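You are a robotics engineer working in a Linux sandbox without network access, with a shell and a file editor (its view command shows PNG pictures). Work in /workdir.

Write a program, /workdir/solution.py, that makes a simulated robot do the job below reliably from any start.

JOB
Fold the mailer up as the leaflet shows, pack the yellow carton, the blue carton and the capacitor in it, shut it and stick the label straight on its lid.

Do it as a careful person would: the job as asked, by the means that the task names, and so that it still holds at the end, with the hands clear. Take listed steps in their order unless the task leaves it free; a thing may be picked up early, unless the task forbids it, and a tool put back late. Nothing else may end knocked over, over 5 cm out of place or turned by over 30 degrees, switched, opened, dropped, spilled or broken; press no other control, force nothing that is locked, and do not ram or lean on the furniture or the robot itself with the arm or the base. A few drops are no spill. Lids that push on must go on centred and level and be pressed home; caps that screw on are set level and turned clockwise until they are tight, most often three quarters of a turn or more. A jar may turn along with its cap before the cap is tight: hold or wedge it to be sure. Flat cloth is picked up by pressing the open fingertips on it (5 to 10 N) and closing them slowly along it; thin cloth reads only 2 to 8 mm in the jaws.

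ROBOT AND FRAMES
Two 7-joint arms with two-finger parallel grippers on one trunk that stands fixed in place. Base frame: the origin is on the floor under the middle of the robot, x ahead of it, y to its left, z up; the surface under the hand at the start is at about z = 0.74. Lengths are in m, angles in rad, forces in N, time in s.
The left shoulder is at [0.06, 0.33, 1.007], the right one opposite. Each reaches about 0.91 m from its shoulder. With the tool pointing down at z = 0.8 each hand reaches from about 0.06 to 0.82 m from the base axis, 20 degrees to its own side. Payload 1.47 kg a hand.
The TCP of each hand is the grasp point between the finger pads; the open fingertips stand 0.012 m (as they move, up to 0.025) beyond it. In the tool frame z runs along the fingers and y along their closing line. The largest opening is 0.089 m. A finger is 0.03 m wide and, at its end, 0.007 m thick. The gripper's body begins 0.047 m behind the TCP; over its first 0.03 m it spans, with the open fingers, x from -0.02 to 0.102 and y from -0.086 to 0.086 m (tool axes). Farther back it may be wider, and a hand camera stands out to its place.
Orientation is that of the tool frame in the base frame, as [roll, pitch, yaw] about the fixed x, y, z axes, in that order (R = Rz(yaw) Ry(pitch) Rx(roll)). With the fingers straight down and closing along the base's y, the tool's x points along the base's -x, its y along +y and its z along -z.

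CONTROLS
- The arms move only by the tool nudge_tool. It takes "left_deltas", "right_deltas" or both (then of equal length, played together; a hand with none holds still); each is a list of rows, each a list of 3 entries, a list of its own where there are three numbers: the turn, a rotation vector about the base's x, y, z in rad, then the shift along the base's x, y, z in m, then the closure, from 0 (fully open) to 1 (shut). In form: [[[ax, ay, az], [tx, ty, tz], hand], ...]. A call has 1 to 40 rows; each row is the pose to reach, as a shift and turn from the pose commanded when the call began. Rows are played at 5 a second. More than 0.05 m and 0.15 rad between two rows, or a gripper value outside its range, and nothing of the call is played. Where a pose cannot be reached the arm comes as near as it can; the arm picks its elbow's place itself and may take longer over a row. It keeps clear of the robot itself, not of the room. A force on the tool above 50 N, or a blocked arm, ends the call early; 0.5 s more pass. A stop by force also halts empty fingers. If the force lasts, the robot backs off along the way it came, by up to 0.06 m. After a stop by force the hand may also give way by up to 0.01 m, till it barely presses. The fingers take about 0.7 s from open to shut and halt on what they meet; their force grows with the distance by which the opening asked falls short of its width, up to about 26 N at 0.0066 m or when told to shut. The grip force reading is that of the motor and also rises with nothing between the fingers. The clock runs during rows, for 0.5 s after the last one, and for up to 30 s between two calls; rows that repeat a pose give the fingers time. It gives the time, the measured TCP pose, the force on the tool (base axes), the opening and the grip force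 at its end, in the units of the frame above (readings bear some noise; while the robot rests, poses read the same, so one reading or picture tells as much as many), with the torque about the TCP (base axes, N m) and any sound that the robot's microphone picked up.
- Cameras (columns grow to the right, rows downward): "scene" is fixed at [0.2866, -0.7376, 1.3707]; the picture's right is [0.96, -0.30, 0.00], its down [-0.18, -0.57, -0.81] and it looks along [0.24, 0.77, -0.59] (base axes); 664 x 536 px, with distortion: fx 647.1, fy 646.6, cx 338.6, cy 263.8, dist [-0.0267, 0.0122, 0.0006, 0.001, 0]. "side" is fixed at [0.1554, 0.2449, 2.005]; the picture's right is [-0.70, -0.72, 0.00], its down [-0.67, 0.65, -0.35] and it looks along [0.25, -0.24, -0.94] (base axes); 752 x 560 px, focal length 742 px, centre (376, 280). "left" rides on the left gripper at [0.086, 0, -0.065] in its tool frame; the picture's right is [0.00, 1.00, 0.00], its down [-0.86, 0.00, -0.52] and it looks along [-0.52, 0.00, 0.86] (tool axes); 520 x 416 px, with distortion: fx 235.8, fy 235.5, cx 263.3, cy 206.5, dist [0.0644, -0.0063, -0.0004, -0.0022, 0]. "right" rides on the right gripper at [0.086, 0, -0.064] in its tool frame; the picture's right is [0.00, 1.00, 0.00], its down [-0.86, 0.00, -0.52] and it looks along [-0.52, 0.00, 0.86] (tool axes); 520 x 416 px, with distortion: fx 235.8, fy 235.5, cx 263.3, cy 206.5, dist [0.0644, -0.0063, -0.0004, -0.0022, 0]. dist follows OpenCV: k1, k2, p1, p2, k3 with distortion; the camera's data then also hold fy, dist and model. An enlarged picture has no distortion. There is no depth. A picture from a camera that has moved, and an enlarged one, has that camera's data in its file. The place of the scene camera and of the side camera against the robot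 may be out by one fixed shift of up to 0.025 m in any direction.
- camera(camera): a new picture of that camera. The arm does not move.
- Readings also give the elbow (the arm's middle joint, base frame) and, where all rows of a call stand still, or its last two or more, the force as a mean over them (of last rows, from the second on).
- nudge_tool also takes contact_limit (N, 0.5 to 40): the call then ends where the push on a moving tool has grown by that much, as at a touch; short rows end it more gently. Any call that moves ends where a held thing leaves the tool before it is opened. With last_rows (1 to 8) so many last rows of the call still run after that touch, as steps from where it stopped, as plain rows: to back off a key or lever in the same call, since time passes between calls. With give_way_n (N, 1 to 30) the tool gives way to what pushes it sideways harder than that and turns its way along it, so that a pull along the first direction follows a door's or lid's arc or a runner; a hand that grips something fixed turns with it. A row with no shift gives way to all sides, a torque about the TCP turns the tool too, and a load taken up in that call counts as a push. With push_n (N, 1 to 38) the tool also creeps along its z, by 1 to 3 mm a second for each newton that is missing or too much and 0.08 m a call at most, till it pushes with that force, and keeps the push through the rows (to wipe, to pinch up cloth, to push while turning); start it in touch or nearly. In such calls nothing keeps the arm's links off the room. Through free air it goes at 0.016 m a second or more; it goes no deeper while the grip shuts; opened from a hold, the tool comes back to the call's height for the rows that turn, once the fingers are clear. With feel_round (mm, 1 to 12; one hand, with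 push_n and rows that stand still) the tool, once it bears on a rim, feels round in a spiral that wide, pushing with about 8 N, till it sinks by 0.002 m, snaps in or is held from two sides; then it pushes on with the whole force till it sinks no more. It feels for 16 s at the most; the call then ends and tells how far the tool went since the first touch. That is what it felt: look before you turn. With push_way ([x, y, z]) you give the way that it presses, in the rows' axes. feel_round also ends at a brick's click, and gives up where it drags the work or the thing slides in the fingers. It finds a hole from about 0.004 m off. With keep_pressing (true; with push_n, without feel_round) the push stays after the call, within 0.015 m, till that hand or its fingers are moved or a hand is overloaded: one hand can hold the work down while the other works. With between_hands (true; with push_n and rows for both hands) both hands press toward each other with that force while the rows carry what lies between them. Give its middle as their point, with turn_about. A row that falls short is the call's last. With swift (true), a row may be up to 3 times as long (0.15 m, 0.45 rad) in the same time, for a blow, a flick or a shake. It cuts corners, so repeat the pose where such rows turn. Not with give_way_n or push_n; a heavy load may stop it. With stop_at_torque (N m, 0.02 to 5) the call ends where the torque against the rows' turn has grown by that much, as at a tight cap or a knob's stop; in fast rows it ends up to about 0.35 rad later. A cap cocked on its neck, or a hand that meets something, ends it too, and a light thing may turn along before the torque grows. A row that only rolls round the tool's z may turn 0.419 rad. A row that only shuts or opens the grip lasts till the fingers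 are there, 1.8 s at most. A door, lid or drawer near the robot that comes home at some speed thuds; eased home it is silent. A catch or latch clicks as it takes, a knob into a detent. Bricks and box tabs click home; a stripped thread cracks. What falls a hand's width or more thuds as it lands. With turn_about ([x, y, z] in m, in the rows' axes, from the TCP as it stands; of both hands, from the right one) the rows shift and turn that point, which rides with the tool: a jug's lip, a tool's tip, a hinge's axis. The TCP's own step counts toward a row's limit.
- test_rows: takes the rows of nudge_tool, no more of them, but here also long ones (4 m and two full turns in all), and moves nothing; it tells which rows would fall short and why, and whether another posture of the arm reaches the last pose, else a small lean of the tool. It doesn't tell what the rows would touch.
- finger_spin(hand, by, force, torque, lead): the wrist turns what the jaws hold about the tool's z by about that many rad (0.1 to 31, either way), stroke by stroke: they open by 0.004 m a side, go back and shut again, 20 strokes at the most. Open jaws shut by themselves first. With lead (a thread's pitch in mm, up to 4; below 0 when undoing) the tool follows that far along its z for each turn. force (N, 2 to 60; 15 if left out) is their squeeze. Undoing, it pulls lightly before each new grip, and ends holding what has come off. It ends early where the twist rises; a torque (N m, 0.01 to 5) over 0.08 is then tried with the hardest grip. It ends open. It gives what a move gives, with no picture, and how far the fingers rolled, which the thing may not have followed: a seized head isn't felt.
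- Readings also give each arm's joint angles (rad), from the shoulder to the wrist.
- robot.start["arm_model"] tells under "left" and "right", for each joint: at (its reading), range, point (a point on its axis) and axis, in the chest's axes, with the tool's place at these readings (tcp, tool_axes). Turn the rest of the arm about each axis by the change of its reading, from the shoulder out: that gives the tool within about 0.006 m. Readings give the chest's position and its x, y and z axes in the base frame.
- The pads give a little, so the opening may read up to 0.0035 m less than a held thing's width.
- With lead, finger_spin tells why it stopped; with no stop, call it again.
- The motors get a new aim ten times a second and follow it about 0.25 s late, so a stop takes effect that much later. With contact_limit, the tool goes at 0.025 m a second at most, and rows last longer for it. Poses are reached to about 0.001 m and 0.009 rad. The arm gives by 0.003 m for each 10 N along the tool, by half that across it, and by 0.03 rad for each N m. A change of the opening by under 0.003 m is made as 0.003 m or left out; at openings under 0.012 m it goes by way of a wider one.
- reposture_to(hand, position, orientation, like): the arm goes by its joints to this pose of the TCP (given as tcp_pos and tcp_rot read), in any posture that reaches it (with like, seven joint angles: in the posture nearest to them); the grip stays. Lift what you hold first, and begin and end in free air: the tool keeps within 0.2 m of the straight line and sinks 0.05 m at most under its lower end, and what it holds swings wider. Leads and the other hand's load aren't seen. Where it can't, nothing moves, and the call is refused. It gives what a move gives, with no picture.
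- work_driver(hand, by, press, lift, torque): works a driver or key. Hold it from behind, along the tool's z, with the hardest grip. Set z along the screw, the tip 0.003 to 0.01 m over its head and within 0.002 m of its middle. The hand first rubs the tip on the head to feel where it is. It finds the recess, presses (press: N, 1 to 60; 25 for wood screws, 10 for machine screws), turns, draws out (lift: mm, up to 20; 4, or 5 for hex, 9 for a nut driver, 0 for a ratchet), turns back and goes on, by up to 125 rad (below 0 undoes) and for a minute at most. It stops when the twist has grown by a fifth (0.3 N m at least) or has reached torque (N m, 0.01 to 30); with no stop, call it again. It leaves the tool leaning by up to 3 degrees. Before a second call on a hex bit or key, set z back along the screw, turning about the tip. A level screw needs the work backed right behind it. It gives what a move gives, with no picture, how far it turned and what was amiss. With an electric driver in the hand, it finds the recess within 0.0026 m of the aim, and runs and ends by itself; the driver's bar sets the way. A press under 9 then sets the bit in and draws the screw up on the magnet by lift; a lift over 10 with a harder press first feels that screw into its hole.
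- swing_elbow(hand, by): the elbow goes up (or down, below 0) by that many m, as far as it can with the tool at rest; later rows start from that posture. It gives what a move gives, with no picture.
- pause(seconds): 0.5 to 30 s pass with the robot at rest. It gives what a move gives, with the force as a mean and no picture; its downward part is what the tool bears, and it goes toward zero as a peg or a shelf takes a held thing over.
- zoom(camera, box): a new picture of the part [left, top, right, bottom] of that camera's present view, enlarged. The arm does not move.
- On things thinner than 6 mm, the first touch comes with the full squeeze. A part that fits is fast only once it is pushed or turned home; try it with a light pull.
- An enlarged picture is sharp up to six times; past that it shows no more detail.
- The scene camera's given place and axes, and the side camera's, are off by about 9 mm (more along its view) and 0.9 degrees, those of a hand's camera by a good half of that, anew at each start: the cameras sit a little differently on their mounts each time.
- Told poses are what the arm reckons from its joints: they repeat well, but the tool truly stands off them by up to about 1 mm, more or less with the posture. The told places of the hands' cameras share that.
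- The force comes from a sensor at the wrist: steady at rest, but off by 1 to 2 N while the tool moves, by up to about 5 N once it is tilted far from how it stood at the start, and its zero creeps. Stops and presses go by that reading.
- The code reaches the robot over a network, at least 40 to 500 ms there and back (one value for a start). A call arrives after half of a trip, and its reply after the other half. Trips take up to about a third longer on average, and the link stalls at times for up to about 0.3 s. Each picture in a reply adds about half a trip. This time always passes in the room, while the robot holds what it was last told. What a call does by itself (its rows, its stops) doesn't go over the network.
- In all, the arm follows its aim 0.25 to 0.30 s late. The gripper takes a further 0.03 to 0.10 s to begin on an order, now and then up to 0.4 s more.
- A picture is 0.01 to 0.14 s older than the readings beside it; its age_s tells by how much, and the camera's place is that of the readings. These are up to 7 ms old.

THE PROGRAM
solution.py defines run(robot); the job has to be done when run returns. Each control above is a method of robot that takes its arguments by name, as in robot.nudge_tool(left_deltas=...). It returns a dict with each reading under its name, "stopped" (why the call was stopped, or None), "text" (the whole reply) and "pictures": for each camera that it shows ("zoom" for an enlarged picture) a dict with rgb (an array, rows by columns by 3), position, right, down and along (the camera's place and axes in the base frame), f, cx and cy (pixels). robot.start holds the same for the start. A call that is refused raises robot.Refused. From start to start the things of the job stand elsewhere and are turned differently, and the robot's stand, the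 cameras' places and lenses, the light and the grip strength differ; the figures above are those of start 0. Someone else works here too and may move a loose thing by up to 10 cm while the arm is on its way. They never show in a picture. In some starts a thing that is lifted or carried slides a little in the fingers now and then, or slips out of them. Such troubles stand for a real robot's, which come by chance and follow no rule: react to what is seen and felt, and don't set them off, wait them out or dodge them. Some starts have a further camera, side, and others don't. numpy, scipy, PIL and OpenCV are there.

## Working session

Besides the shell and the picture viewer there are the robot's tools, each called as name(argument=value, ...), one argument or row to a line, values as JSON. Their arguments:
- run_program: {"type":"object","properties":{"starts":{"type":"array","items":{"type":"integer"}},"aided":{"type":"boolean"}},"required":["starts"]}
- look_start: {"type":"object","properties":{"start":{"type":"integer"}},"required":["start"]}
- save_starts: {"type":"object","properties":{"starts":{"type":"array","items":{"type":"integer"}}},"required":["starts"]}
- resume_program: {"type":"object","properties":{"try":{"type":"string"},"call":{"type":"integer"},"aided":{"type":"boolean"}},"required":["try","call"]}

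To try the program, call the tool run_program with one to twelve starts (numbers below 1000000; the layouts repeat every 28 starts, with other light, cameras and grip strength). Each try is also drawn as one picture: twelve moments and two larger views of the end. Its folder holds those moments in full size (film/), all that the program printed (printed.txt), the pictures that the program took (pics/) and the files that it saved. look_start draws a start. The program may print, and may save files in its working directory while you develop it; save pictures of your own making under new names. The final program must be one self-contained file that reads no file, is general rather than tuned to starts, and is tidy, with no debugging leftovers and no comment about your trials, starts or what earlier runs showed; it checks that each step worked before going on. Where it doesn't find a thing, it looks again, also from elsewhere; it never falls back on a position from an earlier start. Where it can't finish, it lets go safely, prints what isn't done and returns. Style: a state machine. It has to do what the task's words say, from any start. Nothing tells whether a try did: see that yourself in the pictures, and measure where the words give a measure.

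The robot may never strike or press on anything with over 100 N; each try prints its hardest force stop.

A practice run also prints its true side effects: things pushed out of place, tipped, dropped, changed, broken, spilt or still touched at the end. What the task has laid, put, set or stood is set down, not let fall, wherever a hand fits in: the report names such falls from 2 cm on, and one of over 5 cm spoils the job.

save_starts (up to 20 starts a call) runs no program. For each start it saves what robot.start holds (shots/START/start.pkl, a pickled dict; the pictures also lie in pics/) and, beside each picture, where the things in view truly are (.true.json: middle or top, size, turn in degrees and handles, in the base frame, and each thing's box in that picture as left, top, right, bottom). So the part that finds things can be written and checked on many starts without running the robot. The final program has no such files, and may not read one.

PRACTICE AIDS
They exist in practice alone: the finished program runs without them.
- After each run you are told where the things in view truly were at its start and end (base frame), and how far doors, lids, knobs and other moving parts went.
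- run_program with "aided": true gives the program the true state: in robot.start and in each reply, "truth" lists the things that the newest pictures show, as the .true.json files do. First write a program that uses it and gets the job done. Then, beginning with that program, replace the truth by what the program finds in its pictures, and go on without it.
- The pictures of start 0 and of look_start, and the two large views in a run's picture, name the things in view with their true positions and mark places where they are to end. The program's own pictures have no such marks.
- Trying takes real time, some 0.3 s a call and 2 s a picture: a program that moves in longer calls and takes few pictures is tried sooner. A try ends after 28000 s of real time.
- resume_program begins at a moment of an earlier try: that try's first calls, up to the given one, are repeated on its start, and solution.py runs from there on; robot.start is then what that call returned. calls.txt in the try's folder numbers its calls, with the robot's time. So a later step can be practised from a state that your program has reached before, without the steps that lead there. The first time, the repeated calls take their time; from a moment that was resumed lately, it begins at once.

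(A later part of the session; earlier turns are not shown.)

```bash
cd /workdir && sed -n 715,883p dev/job.py; sed -n 140,170p dev/folds.py; cat dev/harness.py; cat dev/build.py
```

```text
        arms.wait(4)
        arms.move({'left': [tuck_pose(box, 0, a, 0) for a in (75, 62, 50)]})
        pose = tuck_pose(box, 0, 50, 40)
        arms.move({'left': pose})
        arms.move({'left': [pose.moved(-50 * pose.axes[:, 2]), pose.moved(-50 * pose.axes[:, 2] + UP * 30)]})
        check(self.look({'tuck': 46})['tuck'] > 28, 'the tuck flap has not stayed bent')

    def reopen(self, way_down):
        """Take the pinched lid back up the way it came, and on until it will stay upright."""
        arms = self.arms
        passed = np.argmin([np.linalg.norm(pose.at - arms.aim['left'].at) for pose in way_down])
        arms.move({'left': way_down[passed::-1] + [vee_pose(self.mailer, lid, 128, 36) for lid in (0, -10, -10, -10)]})
        arms.move({'left': vee_pose(self.mailer, 5, 80, 40, FULL_GAP)})
        self.assume({'lid': 5, 'tuck': 70})

    def lower_lid(self):
        """Pinch the tuck flap toward the lid, so that it passes inside the front wall as the lid comes down."""
        arms = self.arms
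        self.hold_rim()
        box = self.mailer
        lid, tuck = np.clip(box.angles['lid'], 0, 55), box.angles['tuck']
        entry = vee_pose(box, lid, tuck - 14, 40, FULL_GAP)
        bend = [vee_pose(box, lid + 6 * k ** 0.5, tuck + (110 - tuck) * k, 40, FULL_GAP)
                for k in np.linspace(0.1, 1, 6)]
        down = [vee_pose(box, a, np.interp(a, [20, 50, 70], [128, 124, 112]), np.interp(a, [10, 30, 70], [36, 31, 25]))
                for a in np.linspace(lid + 15, 70, 8)]
        way_in = [entry.moved(self.along(-140, 0, 55)), entry.moved(UP * 55), entry]
        self.approach('left', way_in, bend + down, elbow=-1)
        arms.move({'left': bend})
        arms.move({'left': [vee_pose(box, lid + 8, 120, 38, 70), vee_pose(box, lid + 10, 128, 36)]}, dwell=2)
        self.assume({'lid': 20, 'tuck': 70})
        if arms.move({'left': down}, contact_limit=16):
            self.reopen(down)
            raise Setback('the lid has jammed', redo='right wing')
        arms.move({'left': [shutting_pose(box, 72, 72, 45), shutting_pose(box, 74, 74)]}, step=12, dwell=2)
        arms.ease('right')
        arms.move({'right': arms.aim['right'].moved(self.along(20, -30, 20))})
        self.release()

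    def shut_lid(self):
        arms, lid, self.working = self.arms, self.mailer.angles['lid'], ['lid', 'tuck']
        if lid < 66:
            self.lower_lid()
        else:
            above = shutting_pose(self.mailer, lid - 10, 80)
            self.approach('left', [above.moved(UP * 100), above])
        press = [shutting_pose(self.mailer, a, 80) for a in (80, 86, 93, 98)]
        for limit in (20, 26, 32):
            arms.move({'left': press}, step=12, dwell=4, contact_limit=limit)
            down = arms.measured('left').at[2] < TABLE_Z + WALL + 2
            if down:
                break
        arms.move({'left': arms.aim['left'].moved(UP * 120)})
        self.assume({'lid': 88 if down else 78, 'tuck': 88})
        check(down and self.look({'lid': 90})['lid'] > 85, 'the lid does not stay shut')

    # ------------------------------------------------------------ the label
    def peeling(self, pitch):
        """The way in to the label, the pose under it, the pinch and the way up, with the fingers at this pitch."""
        feeder, depth = self.label.frame, max(11.5 * sin(pitch) / cos(pitch), 10)
        gap = max((depth + 9) / cos(pitch), 30)
        under = label_pose(feeder, pitch, -30, -depth, gap)
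        return ([label_pose(feeder, 70, -70, 120, gap), under.moved(-55 * under.axes[:, 2])], [under],
                [label_pose(feeder, pitch, PINCH, 2, g) for g in (gap, 12, 0)],
                [label_pose(feeder, pitch, PINCH + v, z, 0) for v, z in ((1, 10), (3, 25), (0, 60), (0, 110))])

    def laying(self):
        """The way down to the lid with the label, and away from it."""
        return [label_pose(self.label_place(), LABEL_PITCH, PINCH + v, z, 0)
                for v, z in ((0, 85), (0, 5), (-55, 20), (-100, 150))]

    def find_posture(self, spin, ways):
        """Try the right arm's postures in turn. Gives the number of the first of these ways that one of them allows."""
        for elbow in (0, 1, -1):
            self.arms.reposture('right', self.resting('right', spin), elbow)
            for k, way in enumerate(ways):
                if not self.arms.misses('right', way):
                    return k
        raise OutOfReach('no posture of the arm reaches the label\'s places')

    def holds_label(self):
        return 0.15 < self.arms.gap('right') < 3.5

    def peel_label(self):
        """Raise the end that overhangs the feeder with the lower finger, pinch it and lift the label off."""
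        arms = self.arms
        if self.hold:
            return
        self.look_at_label()
        self.rest('right')
        self.set_elbow('left', self.place.yaw + OUTWARD['left'], 1)
        spin, choices = self.label.frame.yaw + 180, [self.peeling(pitch) for pitch in (LABEL_PITCH, 33, 45, 53, 60)]
        try:
            choice = self.find_posture(spin, [sum(parts, []) + self.laying() for parts in choices])
        except OutOfReach:
            choice = self.find_posture(spin, [sum(parts, []) for parts in choices])
        way_in, under, pinch, way_up = choices[choice]
        arms.move({'right': way_in})
        arms.move({'right': under}, step=15)
        arms.move({'right': pinch}, step=3, dwell=3)
        check(self.holds_label(), 'the label is not between the fingers')
        self.hold = 'right', 'label'
        arms.move({'right': way_up[:-1]}, carrying=True, step=4)
        arms.move({'right': way_up[-1]}, carrying=True, step=20)

    def label_place(self):
        return Frame(*self.mailer.frame.world((LABEL_U, 0, 0))[:2], self.mailer.frame.yaw, TABLE_Z + WALL + CARD)

    def look_at_lid(self, raised):
        """How far the label lies off its place on the lid: across, along and in its turn."""
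        place = self.label_place()
        self.view_from({'left': self.eyes.aimed('left', place.origin, (0, 0), 250, OUTWARD['left'] + place.yaw)})
        fit = fit_laid_label(self.eyes.shoot('left', Item(place, self.label.size).solids(), 70), place, raised)
        check(fit.support > 0.5, 'the label is not to be seen on the lid', redo='peel')
        return fit.values[:3]

    def stick_label(self):
        """Lay the label straight on the lid. It clings to fingers, so each hand holds it down as the other leaves."""
        arms, aim = self.arms, self.label_place()

        def lay(v, z, gap=0):
            return label_pose(aim, LABEL_PITCH, PINCH + v, z, gap)

        if not self.hold:
            return
        if arms.misses('right', self.laying()):
            self.find_posture(aim.yaw + 180, [self.laying(), self.laying()[:-1]])
        for last in (False, False, True):
            arms.move({'right': lay(0, 85)}, carrying=True, step=24)
            arms.move({'right': [lay(0, 60), lay(0, 9)]}, carrying=True, step=6)
            u, v, askew = self.look_at_lid(raised=10)
            if last or np.hypot(u, v) < 3.5 and abs(askew) < 2.5:
                break
            arms.move({'right': lay(0, 60)}, carrying=True, step=6)
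            aim = Frame(*aim.world((-u, -v, 0))[:2], aim.yaw - askew, aim.origin[2])
        self.pin('left', self.label_place().pose((0, 20, 1), OUTWARD['left']), 7)
        arms.move({'right': lay(-2, 8.5, 10)}, dwell=3)
        arms.move({'right': lay(-30, 9.5, 10)}, step=3)
        arms.move({'right': [lay(-34, 24, 10), lay(-34, 24)]}, step=12, dwell=3)
        check(not self.holds_label(), 'the label has stayed between the fingers')
        self.hold = None
        arms.move({'right': [lay(0, 24), lay(0, 12), lay(0, 7)]}, step=12)
        arms.bear('right', 6)
        self.back_out('left')
        arms.ease('right')
        arms.move({'right': [lay(0, 24), lay(-100, 150)]}, step=20, leeway=40)
        arms.reposture('right', self.resting('right', aim.yaw + OUTWARD['right']))

    def smooth_label(self):
        """Dab the label down from end to end."""
        u, v, askew = self.look_at_lid(raised=0)
        place = self.label_place()
        label = Frame(*place.world((u, v, 0))[:2], place.yaw + askew, place.origin[2])
        dabs = [label.pose((a, b, z), OUTWARD['left'])
                for b in (27, 13, 0, -13, -27) for a in (-10, 10) for z in (7, 0, -6, -6, -6, 7)]
        self.approach('left', [dabs[0].moved(UP * 100)], dabs[:1])
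        self.arms.move({'left': dabs})
        self.back_out('left')

    def inspect(self):
        check(self.look({'lid': 90})['lid'] > 80, 'the lid has come open')
        u, v, askew = self.look_at_lid(raised=0)
        self.rest(*HANDS)
        off = np.hypot(u, v)
        check(off < 12 and abs(askew) < 6, f'the label sticks {off:.0f} mm and {abs(askew):.0f} degrees off its place')


def run(robot):
    Job(robot).run()
    lean = s * np.interp(angle, [45, 100, 160], [35, 28, 20]), np.interp(angle, [20, 100, 160], [0, -15, -28])
    box = box.folded({name: angle, 'lid': box.angles['lid'] + np.interp(angle, [0, 90, 160], [6, 0, -8])})
    return touching(box, name, (s * (WING_U + 33), 145.4), FACING[side], lean)


def tuck_pose(box, lid, tuck, gap):
    """The left hand's fingers on both sides of the tuck flap."""
    at = box.folded({'lid': lid, 'tuck': tuck}).place('tuck', (-30, 235.2, CARD / 2))
    return box.frame.pose(at, OUTWARD['left'], (0, 1 - lid - tuck), gap)


def vee_pose(box, lid, tuck, reach, gap=None):
    """The left hand's near fingertip on the tuck flap, `reach` from its crease, and the far one on the lid."""
    box = box.folded({'lid': lid, 'tuck': tuck})
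    near = box.place('tuck', (-38, 210.2 + reach, 0)) + [0, 7 * (lid + tuck < 91), 0]
    lean = max(0.0, lid + tuck / 2 - 90)
    across, normal = np.array([0, cos(lean), sin(lean)]), box.inward('lid')
    if gap is None:
        gap = min(FULL_GAP, (box.place('lid', (-38, 110.4, 0)) - near) @ normal / (across @ normal))
    return box.frame.pose(near + across * gap / 2 - 2 * UP, OUTWARD['left'], (0, -lean), gap)


def shutting_pose(box, lid, reach, gap=FULL_GAP):
    """The left hand's far fingertip on the lid, `reach` from its crease."""
    at = box.folded({'lid': lid}).place('lid', (-38, 110.4 + reach, 0))
    return box.frame.pose(at - [0, gap / 2, 2], OUTWARD['left'], (0, 0), gap)


def label_pose(frame, pitch, v, z, gap):
    """The right hand's fingers one above the other, pointing along a label; v and z are the lower fingertip's."""
    return frame.pose((0, v + sin(pitch) * gap / 2, z + cos(pitch) * gap / 2), 180, (0, pitch - 90), gap)


# ================================================================ development harness (not part of the final program)
import pickle, time, os, sys, traceback
from PIL import Image
LOG = open('log.txt', 'w')
def fmt(x):
    if isinstance(x, np.ndarray): return '[' + ','.join('%.1f' % v for v in x.ravel()).replace('.0', '') + ']'
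    return '%.2f' % x if isinstance(x, (float, np.floating)) else str(x)
def log(*a): print(*map(fmt, a), file=LOG, flush=True)
_print = print
def print(*a, **k):
    if k: return _print(*a, **k)
    log('!!', *a); _print(*[str(x)[:110] for x in a])
NAMES = {'front wall': 'front', 'back wall': 'back', 'tuck flap': 'tuck', 'outer wall': 'outer', 'wall top': 'top', 'inner wall': 'inner', 'lid wing': 'wing'}
def true_name(n):
    n = n[7:]
    for k, v in NAMES.items(): n = n.replace(k, v)
    return n
def short(n): return n.replace('left ', 'L').replace('right ', 'R').replace('front ear', 'fe').replace('back ear', 'be').replace('front', 'F').replace('back', 'B').replace('outer', 'out').replace('inner', 'in').replace('wing', 'w')
class Proxy:
    def __init__(s, robot): s._r = robot; s.calls = 0; s.T = {}; s.fresh = {}; s.time = 0; s.shots = []; s.take(robot.start)
    def take(s, z):
        s.time = z.get('time', s.time); s.fresh = {t['name']: t for t in z.get('truth', [])}; s.T.update(s.fresh)
    def __getattr__(s, k):
        f = getattr(s._r, k)
        if k in ('start', 'Refused'): return f
        def g(**kw):
            s.calls += 1; z = s.last = f(**kw); s.take(z); return z
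        return g
G = {}
def true_frame(n):
    t = G['r'].T.get(n)
    return t and Frame(1000 * t['centre'][0], 1000 * t['centre'][1], t['yaw'])
def true_angles(T): return {true_name(n): t['now'] for n, t in T.items() if 'now' in t}
def off(F, n, m=360):
    t = true_frame(n)
    return np.r_[t.local(F.origin)[:2], (F.yaw - t.yaw + m / 2) % m - m / 2] if t else ''
def dump(tag, obj):
    G['n'] = G.get('n', 0) + 1
    pickle.dump(obj, open('d%04d_%s.pkl' % (G['r'].calls, tag), 'wb'))
_shoot = Eyes.shoot
def shoot(self, hand, solids=None, margin=30.0):
    r = G['r']; zoom = r._r.zoom; got = {}
    v = _shoot(self, hand, solids, margin)
    return v
_init = View.__init__
def vinit(self, shot, hand, poses, error):
    self.raw = ({k: shot[k] for k in ('position', 'right', 'down', 'along', 'f', 'cx', 'cy')}, cv2.imencode('.jpg', shot['rgb'], [1, 97])[1], hand, {h: vars(p) for h, p in poses.items()})
    _init(self, shot, hand, poses, error)
View.__init__ = vinit
def raw(views): return [(*v.raw, v.error) for v in views]
_fm = fit_mailer
def fit_mailer(views, mailer, slack, creases=()):
    t0 = time.process_time(); seen, fit = _fm(views, mailer, slack, creases); T = G['r'].T; A = true_angles(T)
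    dump('mailer', dict(views=raw(views), frame=frame_values(mailer.frame), angles=mailer.angles, slack=slack, creases=creases, T=T))
    show = [n for n in creases if creases[n] > 5 or abs(seen.angles[n] - A.get(n, seen.angles[n])) > 5]
    log('  look', G['r'].calls, ''.join(v.hand[0] for v in views), 'sup', fit.support, 'err', off(seen.frame, 'mailer'), *['%s=%.0f/%.0f' % (short(n), seen.angles[n], A.get(n, np.nan)) for n in show], 'moved', np.r_[mailer.frame.local(seen.frame.origin)[:2], wrap(seen.frame.yaw - mailer.frame.yaw)])
    return seen, fit
_fi = fit_item
def fit_item(views, name, item, slack):
    seen, fit = _fi(views, name, item, slack)
    dump('item', dict(views=raw(views), name=name, frame=frame_values(item.frame) + [item.frame.origin[2]], size=item.size, slack=slack, T=G['r'].T))
    log('  item', G['r'].calls, name[:4], 'sup', fit.support, 'err', off(seen.frame, name, 90 if name[0] == 'b' else 180))
    return seen, fit
_fl = fit_laid_label
def fit_laid_label(view, place, raised):
    fit = _fl(view, place, raised); t = true_frame('label')
    dump('laid', dict(views=raw([view]), frame=frame_values(place) + [place.origin[2]], raised=raised, T=G['r'].T))
    log('  laid', G['r'].calls, 'sup', fit.support, fit.values, 'true', np.r_[place.local(t.origin)[:2], wrap(t.yaw - place.yaw)] if t else '')
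    return fit
_cal = calibrate
def calibrate(views, mailer):
    b, E, fit = _cal(views, mailer); dump('survey', dict(views=raw(views), T=G['r'].T)); log('  cal sup', fit.support, 'err', off(b.frame, 'mailer'), *E.values())
    return b, E, fit
_att = Arms.attempt
def attempt(self, paths, *a, **k):
    out = _att(self, paths, *a, **k); r = self.reply; job = G['job']
    F = job.mailer.frame if job.mailer else job.place
    notes = [l[:170] for l in r['text'].split('\n') if 'heard' in l]
    where = [f.name for f in traceback.extract_stack() if f.name not in ('attempt', 'move', 'run', 'enter', 'enter2', '<module>', 'travel', 'approach', '<lambda>')][-1]
    line = [G['r'].calls, 't%.0f' % r['time'], where]
    for h in HANDS:
        if h in paths or h in self.bearing:
            line += [h[0], F.local(self.measured(h).about(self.aim[h].point).at), self.force(h) @ F.axes, 'g%.1f' % self.gap(h), 'J' + fmt(np.round(np.degrees(r[h + '_joint angles'])))]
    A = true_angles(G['r'].fresh); last = G.setdefault('A', {})
    ch = {n: v for n, v in A.items() if abs(v - last.get(n, 0)) >= 2}; last.update(ch)
    line += ['|'] + ['%s=%.0f' % (short(n), v) for n, v in ch.items()]
    if 'mailer' in G['r'].fresh:
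        e = -off(F, 'mailer')
        if np.abs(e).max() > 1.5: line += ['M', e]
    if 'label' in G['r'].fresh and 'label' in where:
        t = G['r'].fresh['label']; line += ['LAB', F.local(1000 * np.array(t['centre'])), 'yaw%.0f' % (t['yaw'] - F.yaw), 'tilt', t.get('tilt')]
    bad = out[0] or any('short' in n for n in notes)
    log('  *' if bad else '  .', *line, (out[0] or '').replace('out of reach, approached as far as the arm can','').replace('; the commanded pose is now the measured one','')[:150], *notes)
    return out
Arms.attempt = attempt
_rp = Arms.reposture
def reposture(self, hand, pose, elbow=0):
    q0 = self.reply[hand + '_joint angles']; t0 = G['r'].time; _rp(self, hand, pose, elbow)
    log('  . repo', G['r'].calls, hand[0], elbow, np.round(np.degrees(q0)), np.round(np.degrees(self.reply[hand + '_joint angles'])), '%.1fs' % (G['r'].time - t0))
Arms.reposture = reposture
_ms = Arms.misses
def misses(self, hand, poses):
    n = _ms(self, hand, poses); t = G['r'].last['text']
    where = [f.name for f in traceback.extract_stack() if f.name not in ('misses', 'approach')][-1]
    if n or 'every' not in t: log('  reach', G['r'].calls, where, n, t.replace('\n', ' ').replace('(1 is at the shoulder)', '').replace('would fall short', '')[:200])
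    return n
Arms.misses = misses
def pack_state(job):
    P = lambda p: vars(p)
    FV = lambda f: [*frame_values(f), f.origin[2]]
    return dict(aim={h: P(p) for h, p in job.arms.aim.items()}, bearing=job.arms.bearing, reply={k: v for k, v in job.arms.reply.items() if k != 'pictures'},
                eyes=(job.eyes.errors, job.eyes.mounts), place=FV(job.place), mailer=job.mailer and (FV(job.mailer.frame), job.mailer.angles), table=job.table and vars(job.table),
                label=job.label and (FV(job.label.frame), job.label.size), items={n: (FV(i.frame), i.size) for n, i in job.items.items()}, hold=job.hold, calls=G['r'].calls, T=G['r'].T,
                extra={k: v for k, v in vars(job).items() if isinstance(v, (bool, int, float, str, set, list))})
def unpack_state(S, robot):
    job = Job.__new__(Job); job.robot = robot; job.working = (); job.unsure = False; job.aside = {}; vars(job).update(S['extra'])
    a = job.arms = Arms.__new__(Arms); a.robot = robot; a.reply = S['reply']; a.bearing = S['bearing']; a.clicks = 0; a.aim = {h: Pose(**p) for h, p in S['aim'].items()}
    e = job.eyes = Eyes.__new__(Eyes); e.robot = robot; e.arms = a; e.errors, e.mounts = S['eyes']
    job.place = Frame(*S['place']); job.mailer = S['mailer'] and Mailer(Frame(*S['mailer'][0]), S['mailer'][1]); job.hold = S['hold']
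    job.table = None
    if S['table']: job.table = Table.__new__(Table); vars(job.table).update(S['table'])
    job.label = S['label'] and Item(Frame(*S['label'][0]), S['label'][1]); job.items = {n: Item(Frame(*f), z) for n, (f, z) in S['items'].items()}
    robot.calls = S['calls']; robot.T = {**S['T'], **robot.T}
    return job
class Halt(BaseException): pass
_enter = Job.enter
def enter2(self, state):
    pickle.dump(pack_state(self), open('state_%s_%d.pkl' % (state.replace(' ', '_'), G['r'].calls), 'wb'))
    log('==', state, 'call', G['r'].calls, 't%.0f' % G['r'].time, 'real%.0f' % (time.time() - G['t0']), 'J', *[np.round(np.degrees(self.arms.reply[h + '_joint angles'])) for h in HANDS], *(['place', np.array(frame_values(self.place)), 'edge', self.table.edge] if state == 'align' else []))
    if state == STOP: raise Halt
    _enter(self, state)
Job.enter = enter2
_wd = Job.withdraw
def withdraw(self):
    G['fails'] = G.get('fails', 0) + 1
    if G['fails'] > MAXFAIL: raise Halt
    _wd(self)
Job.withdraw = withdraw
def run(robot):
    r = G['r'] = Proxy(robot); G['t0'] = time.time()
    job = G['job'] = unpack_state(pickle.loads(RESUME), r) if RESUME else Job(r)
    try: job.run(FIRST)
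    except Halt: pass
    except Exception: log(traceback.format_exc()); _print(traceback.format_exc()[-500:])
    log('== end call', r.calls, 't%.0f' % r.time, 'real%.0f' % (time.time() - G['t0']))
#!/usr/bin/env python3
"""build.py [final] [stop=STATE] [fails=N] [resume=path/state_NAME_CALL.pkl] -> solution.py"""
import sys,os,base64,zlib
os.chdir('/workdir'); o=dict(a.split('=',1) if '=' in a else (a,1) for a in sys.argv[1:])
s=''.join(open('dev/%s.py'%f).read() for f in ('motion','model','vision','plan','folds','job'))
if 'final' not in o:
    first,blob='survey','None'
    if 'resume' in o:
        first=o.get('first') or ' '.join(os.path.basename(o['resume'])[:-4].split('_')[1:-1])
        blob='__import__("zlib").decompress(__import__("base64").b64decode(%r))'%base64.b64encode(zlib.compress(open(o['resume'],'rb').read())).decode()
    s+=open('dev/harness.py').read()+'\nSTOP=%r; MAXFAIL=%d; FIRST=%r\nRESUME=%s\n'%(o.get('stop'),int(o.get('fails',0)),first,blob)
    if 'patch' in o: s+=open(o['patch']).read()
open('solution.py','w').write(s); compile(s,'solution.py','exec'); print(len(s.split('\n')),'lines')
```

```bash
cd /workdir; cat dev/patch_truth.py; cat dev/r.sh
```

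```text
def rel(job, tag):
    T = G['r'].fresh
    if 'label' in T and 'mailer' in T:
        d = 1000 * (np.array(T['label']['centre']) - T['mailer']['centre']) @ job.mailer.frame.axes
        t = T['mailer'].get('tilt', 0)
        log('REL', tag, 'label on box', np.array([d[0], d[1] * cos(t) + d[2] * sin(t), d[2] * cos(t) - d[1] * sin(t)]), 'tilts', T['label'].get('tilt'), t)
    else: log('REL', tag, list(T))
def tilt_test(job):
    arms, F = job.arms, job.mailer.frame
    def at(u, z, lv): return {h: F.pose((s * u, 0, z), FACING[h], (s * 15, lv)) for h, s in SIDES.items()}
    job.rest(*HANDS)
    for h, p in at(150, 200, 0).items(): arms.reposture(h, p, 1)
    arms.move({h: [at(115, 100, 20)[h], at(115, 32, 20)[h]] for h in HANDS}, leeway=30); arms.move(at(86, 32, 20), step=5, leeway=30)
    arms.move(at(86, 130, 20), step=10, leeway=30); rel(job, 'lifted')
    arms.move(at(86, 130, -35), swing=3, leeway=40, dwell=5); rel(job, 'tilted')
def truth_job(robot):
    r = G['r'] = Proxy(robot); G['t0'] = time.time()
    job = G['job'] = Job(r)
    r.camera(camera='scene'); r.camera(camera='left')
    job.place = true_frame('mailer'); job.mailer = Mailer(job.place, {n: 90 for n in PANELS if n != 'base'})
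    t = r.T['label']; job.label = Item(Frame(1000 * t['centre'][0], 1000 * t['centre'][1], t['yaw'], 816), (50.0, 68.0, 0.0))
    for h in HANDS: job.arms.aim[h] = job.arms.aim[h].but(gap=0)
    log('start', true_angles(r.T), r.T['label'], *[job.place.local(job.arms.aim[h].at) for h in HANDS], job.arms.gap('right'))
    return job
def run(robot):
    job = truth_job(robot)
    try: body(job)
    except Halt: pass
    except Exception: log(traceback.format_exc()); _print(traceback.format_exc()[-500:])
    log('== end call', G['r'].calls)
def layer(self):
    arms = self.arms; aim = self.label_place()
    def lay(v, z, gap=0):
        p = label_pose(aim, LABEL_PITCH, PINCH + v, z, gap); s = arms.aim['right'].spin
        return p.but(spin=s + wrap(p.spin - s))
    return lay
def near(self, p, hand='left'):
    s = self.arms.aim[hand].spin
    return p.but(spin=s + wrap(p.spin - s))
def rel(job, tag):
    T = G['r'].fresh
    if 'label' in T and 'mailer lid' in T:
        d = 1000 * (np.array(T['label']['centre']) - T['mailer lid']['centre']) @ job.mailer.frame.axes
        log('REL', tag, 'label on lid', d, 'tilt', T['label'].get('tilt'), 'yaw', wrap(T['label']['yaw'] - job.mailer.frame.yaw))
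    else: log('REL', tag, T.get('label'))
def set_down(job):
    arms, F = job.arms, job.mailer.frame
    def at(u, z, lv): return {h: F.pose((s * u, 0, z), FACING[h], (s * 15, lv)) for h, s in SIDES.items()}
    arms.move(at(86, 130, 20), swing=3, leeway=40); arms.move(at(86, 33, 20), step=10, leeway=40); arms.move(at(115, 33, 20), step=5, leeway=40)
    arms.move(at(150, 200, 0), leeway=40); job.rest(*HANDS); rel(job, 'set down')
#!/bin/bash
cd /workdir; d=$(ls -d runs/* | tail -1); echo $d; sed 's/ J\[[^]]*\]//g' $d/log.txt | cut -c1-${W:-190} | grep -a "${1:-REL\|rror\|Trace\|\*\|!!\|heard}"
```

```bash
cd /workdir && grep -n "def fit_laid_label" -A 32 dev/vision.py; grep -a "label\|laid\|==" runs/088_start179/printed.txt | tail; ls runs | tail -30; tail -60 runs/088_start179/calls.txt | cut -c1-200 | head -5
```

```text
274:def fit_laid_label(view, place, raised):
275-    """Fits a label on the lid whose near end is raised by that much. Its far end counts for no more than itself.
276-
277-    The values are its shift across and along its place, its turn, and where its far end is seen.
278-    """
279-    def image_of(values):
280-        u, v, askew, far = values
281-        corners = np.array([(s * 25.0, *end) for s in (-1, 1) for end in ((v - 34, raised), (far, 0))])
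282-        return [[view.project(place.world(corners @ yaw_matrix(askew).T + (u, 0, 0)))]]
283-
284-    return Fit('label', [view], image_of, [0, 0, 0, 34 - 1.8 * raised], [6, 6, 6, 8]).scan((1.0, 0.5, 0.25)).refine()
285-
286-
287-def calibrate(views, mailer):
288-    """How the hands' cameras sit off their told places, found from views of the flat blank."""
289-    def image_of(values):
290-        solids = Mailer(Frame(*values[:3])).solids()
291-        cuts = np.cumsum([len(s) for s in solids[:-1]])
292-        errors = dict(zip(HANDS, values[3:].reshape(2, 6)))
293-        return [np.split(view.project(np.vstack(solids), errors[view.hand]), cuts) for view in views]
294-
295-    fit = Fit('mailer', views, image_of, frame_values(mailer.frame) + [0] * 12,
296-              [10, 10, 5, *CAMERA_SLACK, *CAMERA_SLACK])
297-    fit.refine((16, 12, 8, 5, 3, 3))
298-    return Mailer(Frame(*fit.values[:3])), dict(zip(HANDS, fit.values[3:].reshape(2, 6))), fit
299-
300-
301-def find_blank(views):
302-    card, _ = mosaic(views, [view.tint('mailer') for view in views], CARD)
303-    outlines = [panel[3] for panel in PANELS.values()]
304-    score, frame = best_match(card, lambda yaw: contrast_kernel(outlines, yaw, 300, 1.0), range(-180, 180, 6))
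305-    return score, Mailer(frame)
306-
inspect: the label is not to be seen on the lid
peel: the label is not to be seen on its feeder
peel: the label is not to be seen on its feeder
peel: the label is not to be seen on its feeder
peel: the label is not to be seen on its feeder
peel: the label is not to be seen on its feeder
peel: the label is not to be seen on its feeder
Not done: take the label off its feeder; stick the label straight on the lid; press the label down; see the lid shut and the label straight on it
088_start172
088_start173
088_start174
088_start175
088_start176
088_start177
088_start178
088_start179
089_start179
090_start179
091_start179
092_start179
093_start137
094_start137
095_start179
096_start137
097_start137
098_start179
099_start179
100_start179
101_start179
102_start179
103_start179
104_start179
105_start179
106_start179
107_start179
108_start179
109_start179
110_start179
528 1246.5 s nudge_tool
529 1246.6 s zoom
530 1250.3 s nudge_tool
531 1250.5 s zoom
532 1251.9 s nudge_tool
```

```bash
cd /workdir && tail -22 runs/110_start179/log.txt | cut -c1-330; tail -4 runs/110_start179/calls.txt; grep -a "== \(peel\|stick\|smooth\|inspect\|end\)" runs/086_start137/log.txt; sed -n '/== stick/,$p' runs/086_start137/log.txt | sed 's/ J\[[^]]*\]//g' | cut -c1-200
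```

```text
  File "solution.py", line 2251, in tilt_test
    arms.move({h: [at(115, 100, 20)[h], at(115, 32, 20)[h]] for h in HANDS}, leeway=30); arms.move(at(86, 32, 20), step=5, leeway=30)
    ~~~~~~~~~^^^^^^^^^^^^^^^^^^^^^^^^^^^^^^^^^^^^^^^^^^^^^^^^^^^^^^^^^^^^^^^^^^^^^^^^^^
  File "solution.py", line 274, in move
    stop, paths = self.attempt(paths, **options)
                  ~~~~~~~~~~~~^^^^^^^^^^^^^^^^^^
  File "solution.py", line 2165, in attempt
    out = _att(self, paths, *a, **k); r = self.reply; job = G['job']
  File "solution.py", line 251, in attempt
    self.reply = self.robot.nudge_tool(**{h + '_deltas': self.deltas(h, r) for h, r in part.items()}, **options)
                 ~~~~~~~~~~~~~~~~~~~~~^^^^^^^^^^^^^^^^^^^^^^^^^^^^^^^^^^^^^^^^^^^^^^^^^^^^^^^^^^^^^^^^^^^^^^^^^^
  File "solution.py", line 2116, in g
    s.calls += 1; z = s.last = f(**kw); s.take(z); return z
                               ~^^^^^^
           ~~~~~~~~~~~~^^
Refused: the controller broke the call off; the robot may have moved

== end call 28
498 1175.6 s reposture_to
499 1176.7 s nudge_tool
500 1182.9 s reposture_to
501 1192.0 s nudge_tool
== peel call 387 t884 real1154 J [72,-17,-46,126,-1,46,116] [43,-11,-19,126,11,47,108]
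== stick call 399 t911 real1179 J [79,-34,-52,125,-27,79,127] [-3,10,3,162,13,-61,-93]
== smooth call 419 t957 real1253 J [138,28,-134,125,21,76,83] [10,-17,5,125,2,72,108]
== inspect call 430 t989 real1284 J [12,-19,2,126,1,72,100] [10,-17,5,125,2,72,108]
== end call 436 t999 real1293
== stick call 399 t911 real1179 J [79,-34,-52,125,-27,79,127] [-3,10,3,162,13,-61,-93]
  . 401 t916 stick_label r [20,-22,146.9] [0.6,2.1,0.8] g0.4 | LAB [20.2,-4.4,135] yaw-0 tilt 47 
  . 402 t919 stick_label r [20,-21.8,71.6] [0.7,1.7,0.9] g0.4 | LAB [20,-0.4,65] yaw-0 tilt 14 
  . 403 t922 view_from l [53.8,-22.8,198.3] [0.6,0,-0.1] g0.0 | 
  laid 404 sup 0.67 [-0.1,1.5,0.3,12.7] true [-0,-0.4,-0.3]
  . 406 t929 pin l [20,19.4,64.4] [0.3,0.2,-0.1] g0.0 | 
  . 407 t931 bear l [19.3,18.9,60.5] [-0.9,-1.1,6.8] g0.0 | 
  . 408 t932 stick_label l [19.4,18.9,60.5] [-0.7,-0.8,6.3] g0.0 r [20,-21.8,75.5] [0.4,2,0.7] g10.0 | LAB [20,-0.4,63] yaw-0 tilt 13 
  . 409 t935 stick_label l [19.4,19,60.5] [-0.7,-0.8,6.4] g0.0 r [20.1,-50.2,76.5] [0.3,2.5,0.7] g10.0 | LAB [20,-1.4,60] yaw-0 tilt 3 
  . 410 t937 stick_label l [19.4,19,60.5] [-0.7,-0.8,6.4] g0.0 r [19.8,-55.8,86.1] [0.3,2.1,0.6] g0.0 | LAB [20,-1.4,60] yaw-0 tilt 3 
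  . 411 t939 stick_label l [19.4,19,60.5] [-0.7,-0.6,6.3] g0.0 r [20,-21.8,69.5] [0.2,2,0.5] g0.0 | LAB [20,-1.4,60] yaw-0 tilt 3 
  . 412 t941 bear l [19.5,18.9,60.5] [-0.5,-0.6,6.2] g0.0 r [20.8,-22.7,67.8] [-0.4,2.4,5.9] g0.0 | 
  . 413 t942 ease l [19.6,19.7,60.7] [0.1,-0.3,0.6] g0.0 r [20.8,-22.7,67.8] [-0.3,2.4,6.1] g0.0 | 
  . 414 t944 back_out l [20,19.1,105.7] [0.4,0.2,-0.4] g0.0 r [20.8,-22.7,67.8] [-0.2,1.9,6] g0.0 | 
  . 415 t945 rise l [20.1,19.5,239.7] [0.4,0,-0.2] g0.0 r [20.8,-22.7,67.8] [-0.3,2,6] g0.0 | 
  . 416 t948 rest l [-229.1,-107,260.1] [0.2,0,-0.1] g0.0 r [20.9,-22.7,67.8] [-0.1,2.2,5.7] g0.0 | 
  . 417 t949 ease r [19.9,-22,68] [0.4,1.2,2.1] g0.0 | 
  . 418 t952 stick_label r [19.9,-122.1,211.9] [0.4,2.1,0.5] g0.0 | LAB [20,-1.4,60] yaw-0 tilt 3 
  . repo 419 r 0 [49,24,32,132,87,-78,-119] [10,-17,5,125,2,72,108] 5.3s
== smooth call 419 t957 real1253 J [138,28,-134,125,21,76,83] [10,-17,5,125,2,72,108]
  . 420 t958 rest l [-228.7,-106.5,260.1] [0.2,0.2,-0.2] g0.0 | 
  . repo 421 l 0 [138,28,-134,125,21,76,83] [10,-19,4,126,1,72,100] 3.7s
  . 422 t965 view_from l [53.5,-22.4,197.2] [0.1,0.4,-0.6] g0.0 | 
  laid 423 sup 1.00 [0.1,-0.1,0.2,33.9] true [0,-1.4,-0.3]
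  . 425 t970 smooth_label l [9.3,26.6,168.9] [0.2,0,-0.1] g0.0 | LAB [20,-1.4,60] yaw-0 tilt 3 
  . 427 t984 smooth_label l [29.6,-27.3,68.5] [0.3,0.2,-0.3] g0.0 | M [1.8,1.7,-0.3] LAB [21.9,1.7,60] yaw-0 tilt 3 
  . 428 t985 back_out l [29.9,-26.9,113.8] [0.2,0.2,-0.3] g0.0 | M [1.8,1.7,-0.3] 
  . 429 t987 rise l [29.4,-26.9,240.3] [0.4,0.2,-0.3] g0.0 | M [1.8,1.7,-0.3] 
  . 430 t989 rest l [-229.7,-106.6,259.5] [0.1,0,-0.2] g0.0 | M [1.8,1.7,-0.3] 
== inspect call 430 t989 real1284 J [12,-19,2,126,1,72,100] [10,-17,5,125,2,72,108]
  . 431 t992 view_from l [-100,-36.9,258.5] [-0.3,0.1,-0.5] g0.0 r [104.3,-27.3,258.1] [-0.9,1,0.3] g0.0 | M [1.8,1.7,-0.3] 
  look 433 lr sup 0.74 err [0.5,0.3,0.4] lid=91/92 moved [2.3,2,0.1]
  . 434 t996 view_from l [51.1,-25.8,198.5] [0.5,0.1,-0.3] g0.0 r [227.2,-87.2,259.5] [0.1,-0.3,0.4] g0.0 | 
  laid 435 sup 1.00 [-0.6,0.1,-0.1,34.3] true [-0.5,-0.4,-0.4]
  . 436 t999 rest l [-232.5,-108.7,259.4] [0.3,0.2,-0.2] g0.0 r [226.8,-87.1,259.5] [-0.6,-0.2,0.3] g0.0 | 
!! The mailer is folded, packed, shut and labelled.
== end call 436 t999 real1293
```

```bash
cd /workdir && for r in 106 107; do echo == $r; sed 's/ J\[[^]]*\]//g' runs/${r}_start179/log.txt | cut -c1-170 | grep -av "^start" | head -48; done
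```

```text
== 106
  . 5 t1151 body l [20.5,18.3,61.6] [1.2,-1.3,7.2] g0.0 r [20.3,-25.1,76.2] [-0.9,1.7,1.2] g10.1 | lid=92 F=89 tuck=88 B=91 Rtop=92 Rw=95 Rin=87 Rout=90 Lw=94 Ltop=91 Lin
REL withdrawn -5 label on box [21,-0.5,61] tilts 10 0
  . 6 t1152 ease l [20.9,20.3,63.7] [1.3,-0.1,1.4] g0.0 | 
  . 7 t1154 back_out l [20.4,19.6,108.6] [1.3,-0.2,1.4] g0.0 | 
  . 8 t1155 rise l [20.4,19.8,239.7] [1.5,-0.5,1] g0.0 | 
  . 9 t1158 rest l [-230.2,-80.9,259.4] [1.7,-0.8,1.5] g0.0 | 
REL left off label on box [21.1,0.5,61] tilts 9 0
  . 10 t1159 body r [20.3,-25,79.7] [-1,2.1,1.2] g10.1 | 
REL withdrawn -5 label on box [21.1,0.5,62] tilts 13 0
  . 11 t1160 body r [20.2,-24.8,84.1] [-0.6,1.7,0.9] g10.1 | 
REL withdrawn -5 label on box [21.1,0.5,64] tilts 17 0
  . 12 t1162 body r [19.7,-27.9,83.6] [-0.7,2,1.2] g10.1 | 
REL withdrawn -8 label on box [21.1,0.5,59] tilts 2 0
  . 13 t1163 body r [20.2,-31.1,83.6] [-0.6,1.9,1.2] g10.1 | 
REL withdrawn -11 label on box [21.1,0.5,59] tilts 2 0
  . 14 t1164 body r [20,-33.6,83.7] [-0.7,2,1.4] g10.1 | 
REL withdrawn -14 label on box [21.1,0.5,59] tilts 2 0
  . 15 t1165 body r [20.2,-36.6,83.7] [-0.6,1.7,1.2] g10.1 | 
REL withdrawn -17 label on box [21.1,0.5,59] tilts 2 0
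  . 16 t1167 body r [20.4,-44.8,86.9] [-0.7,2,1.2] g10.1 | 
REL withdrawn -25 label on box [21.1,0.5,59] tilts 2 0
  . 17 t1169 body r [19.8,-119.9,216.1] [-0.8,1.8,1] g10.1 | 
REL left alone label on box [21.1,0.5,59] tilts 2 0
  . 18 t1170 body r [20.4,-121.6,211.9] [-0.8,2,1.3] g0.0 | 
  . repo 19 r 0 [43,26,39,110,-94,75,36] [39,7,-0,99,-0,74,125] 2.8s
  . 20 t1174 rest l [-230.1,-80.7,259.4] [1.7,-0.3,1.4] g0.0 r [229.6,-80.5,260] [1.2,0.9,0] g0.0 | 
  . repo 21 l 1 [54,-38,-56,124,-31,81,103] [83,-38,-83,118,-24,68,-165] 6.1s
  . repo 22 r 1 [39,7,-0,100,0,74,125] [43,24,-9,89,19,61,-157] 6.4s
  . 23 t1189 tilt_test l [-115.6,-0.9,31.4] [1.4,-0.4,1.7] g0.0 r [114.8,-0.4,31.1] [0.8,0.3,1] g0.0 | 
  . 24 t1191 tilt_test l [-97.8,1.1,31.8] [-15.7,-1.1,4.1] g0.0 r [97.4,4.2,32.3] [18.8,-1.7,5.4] g0.0 | M [0.1,2,-0] 
  . 25 t1194 tilt_test l [-97.2,0.3,128.6] [-15.6,-0.6,0.5] g0.0 r [98.5,5.2,126.9] [18.1,1,-0.2] g0.0 | M [0.3,3,1] 
REL lifted label on box [21.2,2.5,58] tilts 3 1
  . 26 t1200 tilt_test l [-96.2,0.9,129.3] [-13.8,-0.5,1.1] g0.0 r [99.8,5,125.9] [15.2,1.9,-0.1] g0.0 | M [1.4,28,1] 
REL tilted label on box [22.1,-17.1,57.6] tilts 56 54
== end call 26
== 107
  . 6 t1179 pin l [19.3,20.7,64.6] [1.4,-0.8,1.4] g0.0 | lid=91 B=91 Rtop=92 Rw=95 Rin=87 Rout=90 F=89 Lw=94 Ltop=91 Lin=88 Lout=90 
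  . 7 t1181 bear l [18.9,18.8,61.6] [0.7,-2.2,6.3] g0.0 | 
REL pinned ['label', 'mailer lid', 'mailer back wall', 'mailer right wall top', 'mailer right lid wing', 'mailer right inner wall', 'mailer right outer wall', 'mailer fro
  . 9 t1185 ease l [19.2,20.8,63.4] [1.8,-0.5,1.6] g0.0 | 
  . 10 t1186 back_out l [19.3,20.5,109] [1.5,-0.6,1.7] g0.0 | 
  . 11 t1188 rise l [18.9,20.2,240.1] [1.3,-0.6,1.6] g0.0 | 
  . 12 t1191 rest l [-229.7,-80.9,260] [1.8,-0,1.4] g0.0 | 
REL left alone ['label', 'mailer right wall top', 'mailer left wall top', 'mailer right outer wall', 'mailer left outer wall', 'mailer right lid wing', 'mailer right inne
  . 13 t1192 rest l [-229.4,-80.6,260] [1.8,-0,1.4] g0.0 r [229.9,-79.6,260] [0.9,0.9,0] g0.0 | 
  . repo 14 l 1 [56,-40,-57,123,-33,83,105] [83,-38,-83,118,-24,68,-165] 6.1s
  . repo 15 r 1 [39,7,-0,99,0,74,125] [43,24,-8,89,19,61,-157] 6.5s
  . 16 t1207 tilt_test l [-114.6,-0.1,31.8] [1.3,-0.5,1.7] g0.0 r [115.5,-0.2,31.9] [1,0.6,1.2] g0.0 | 
  . 17 t1209 tilt_test l [-97.4,1.6,32] [-16.1,-0.9,3.6] g0.0 r [98.4,4.8,32.1] [18.1,-1.4,5] g0.0 | 
  . 18 t1212 tilt_test l [-96.9,1.2,128] [-16.7,-0.9,0.5] g0.0 r [98.5,4.9,126.3] [18.9,0.8,-0.2] g0.0 | 
REL lifted ['mailer inside', 'label', 'mailer left wall top', 'mailer right wall top', 'mailer right outer wall', 'mailer left outer wall', 'mailer right inner wall', 'ma
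  . 19 t1218 tilt_test l [-95.9,1.2,129.5] [-13.7,-0.9,1.1] g0.0 r [100.1,5,125.7] [15.3,1.8,-0.4] g0.0 | 
REL tilted ['mailer inside', 'label', 'mailer right wall top', 'mailer left wall top', 'mailer left outer wall', 'mailer right outer wall', 'mailer right inner wall', 'ma
== end call 19
```

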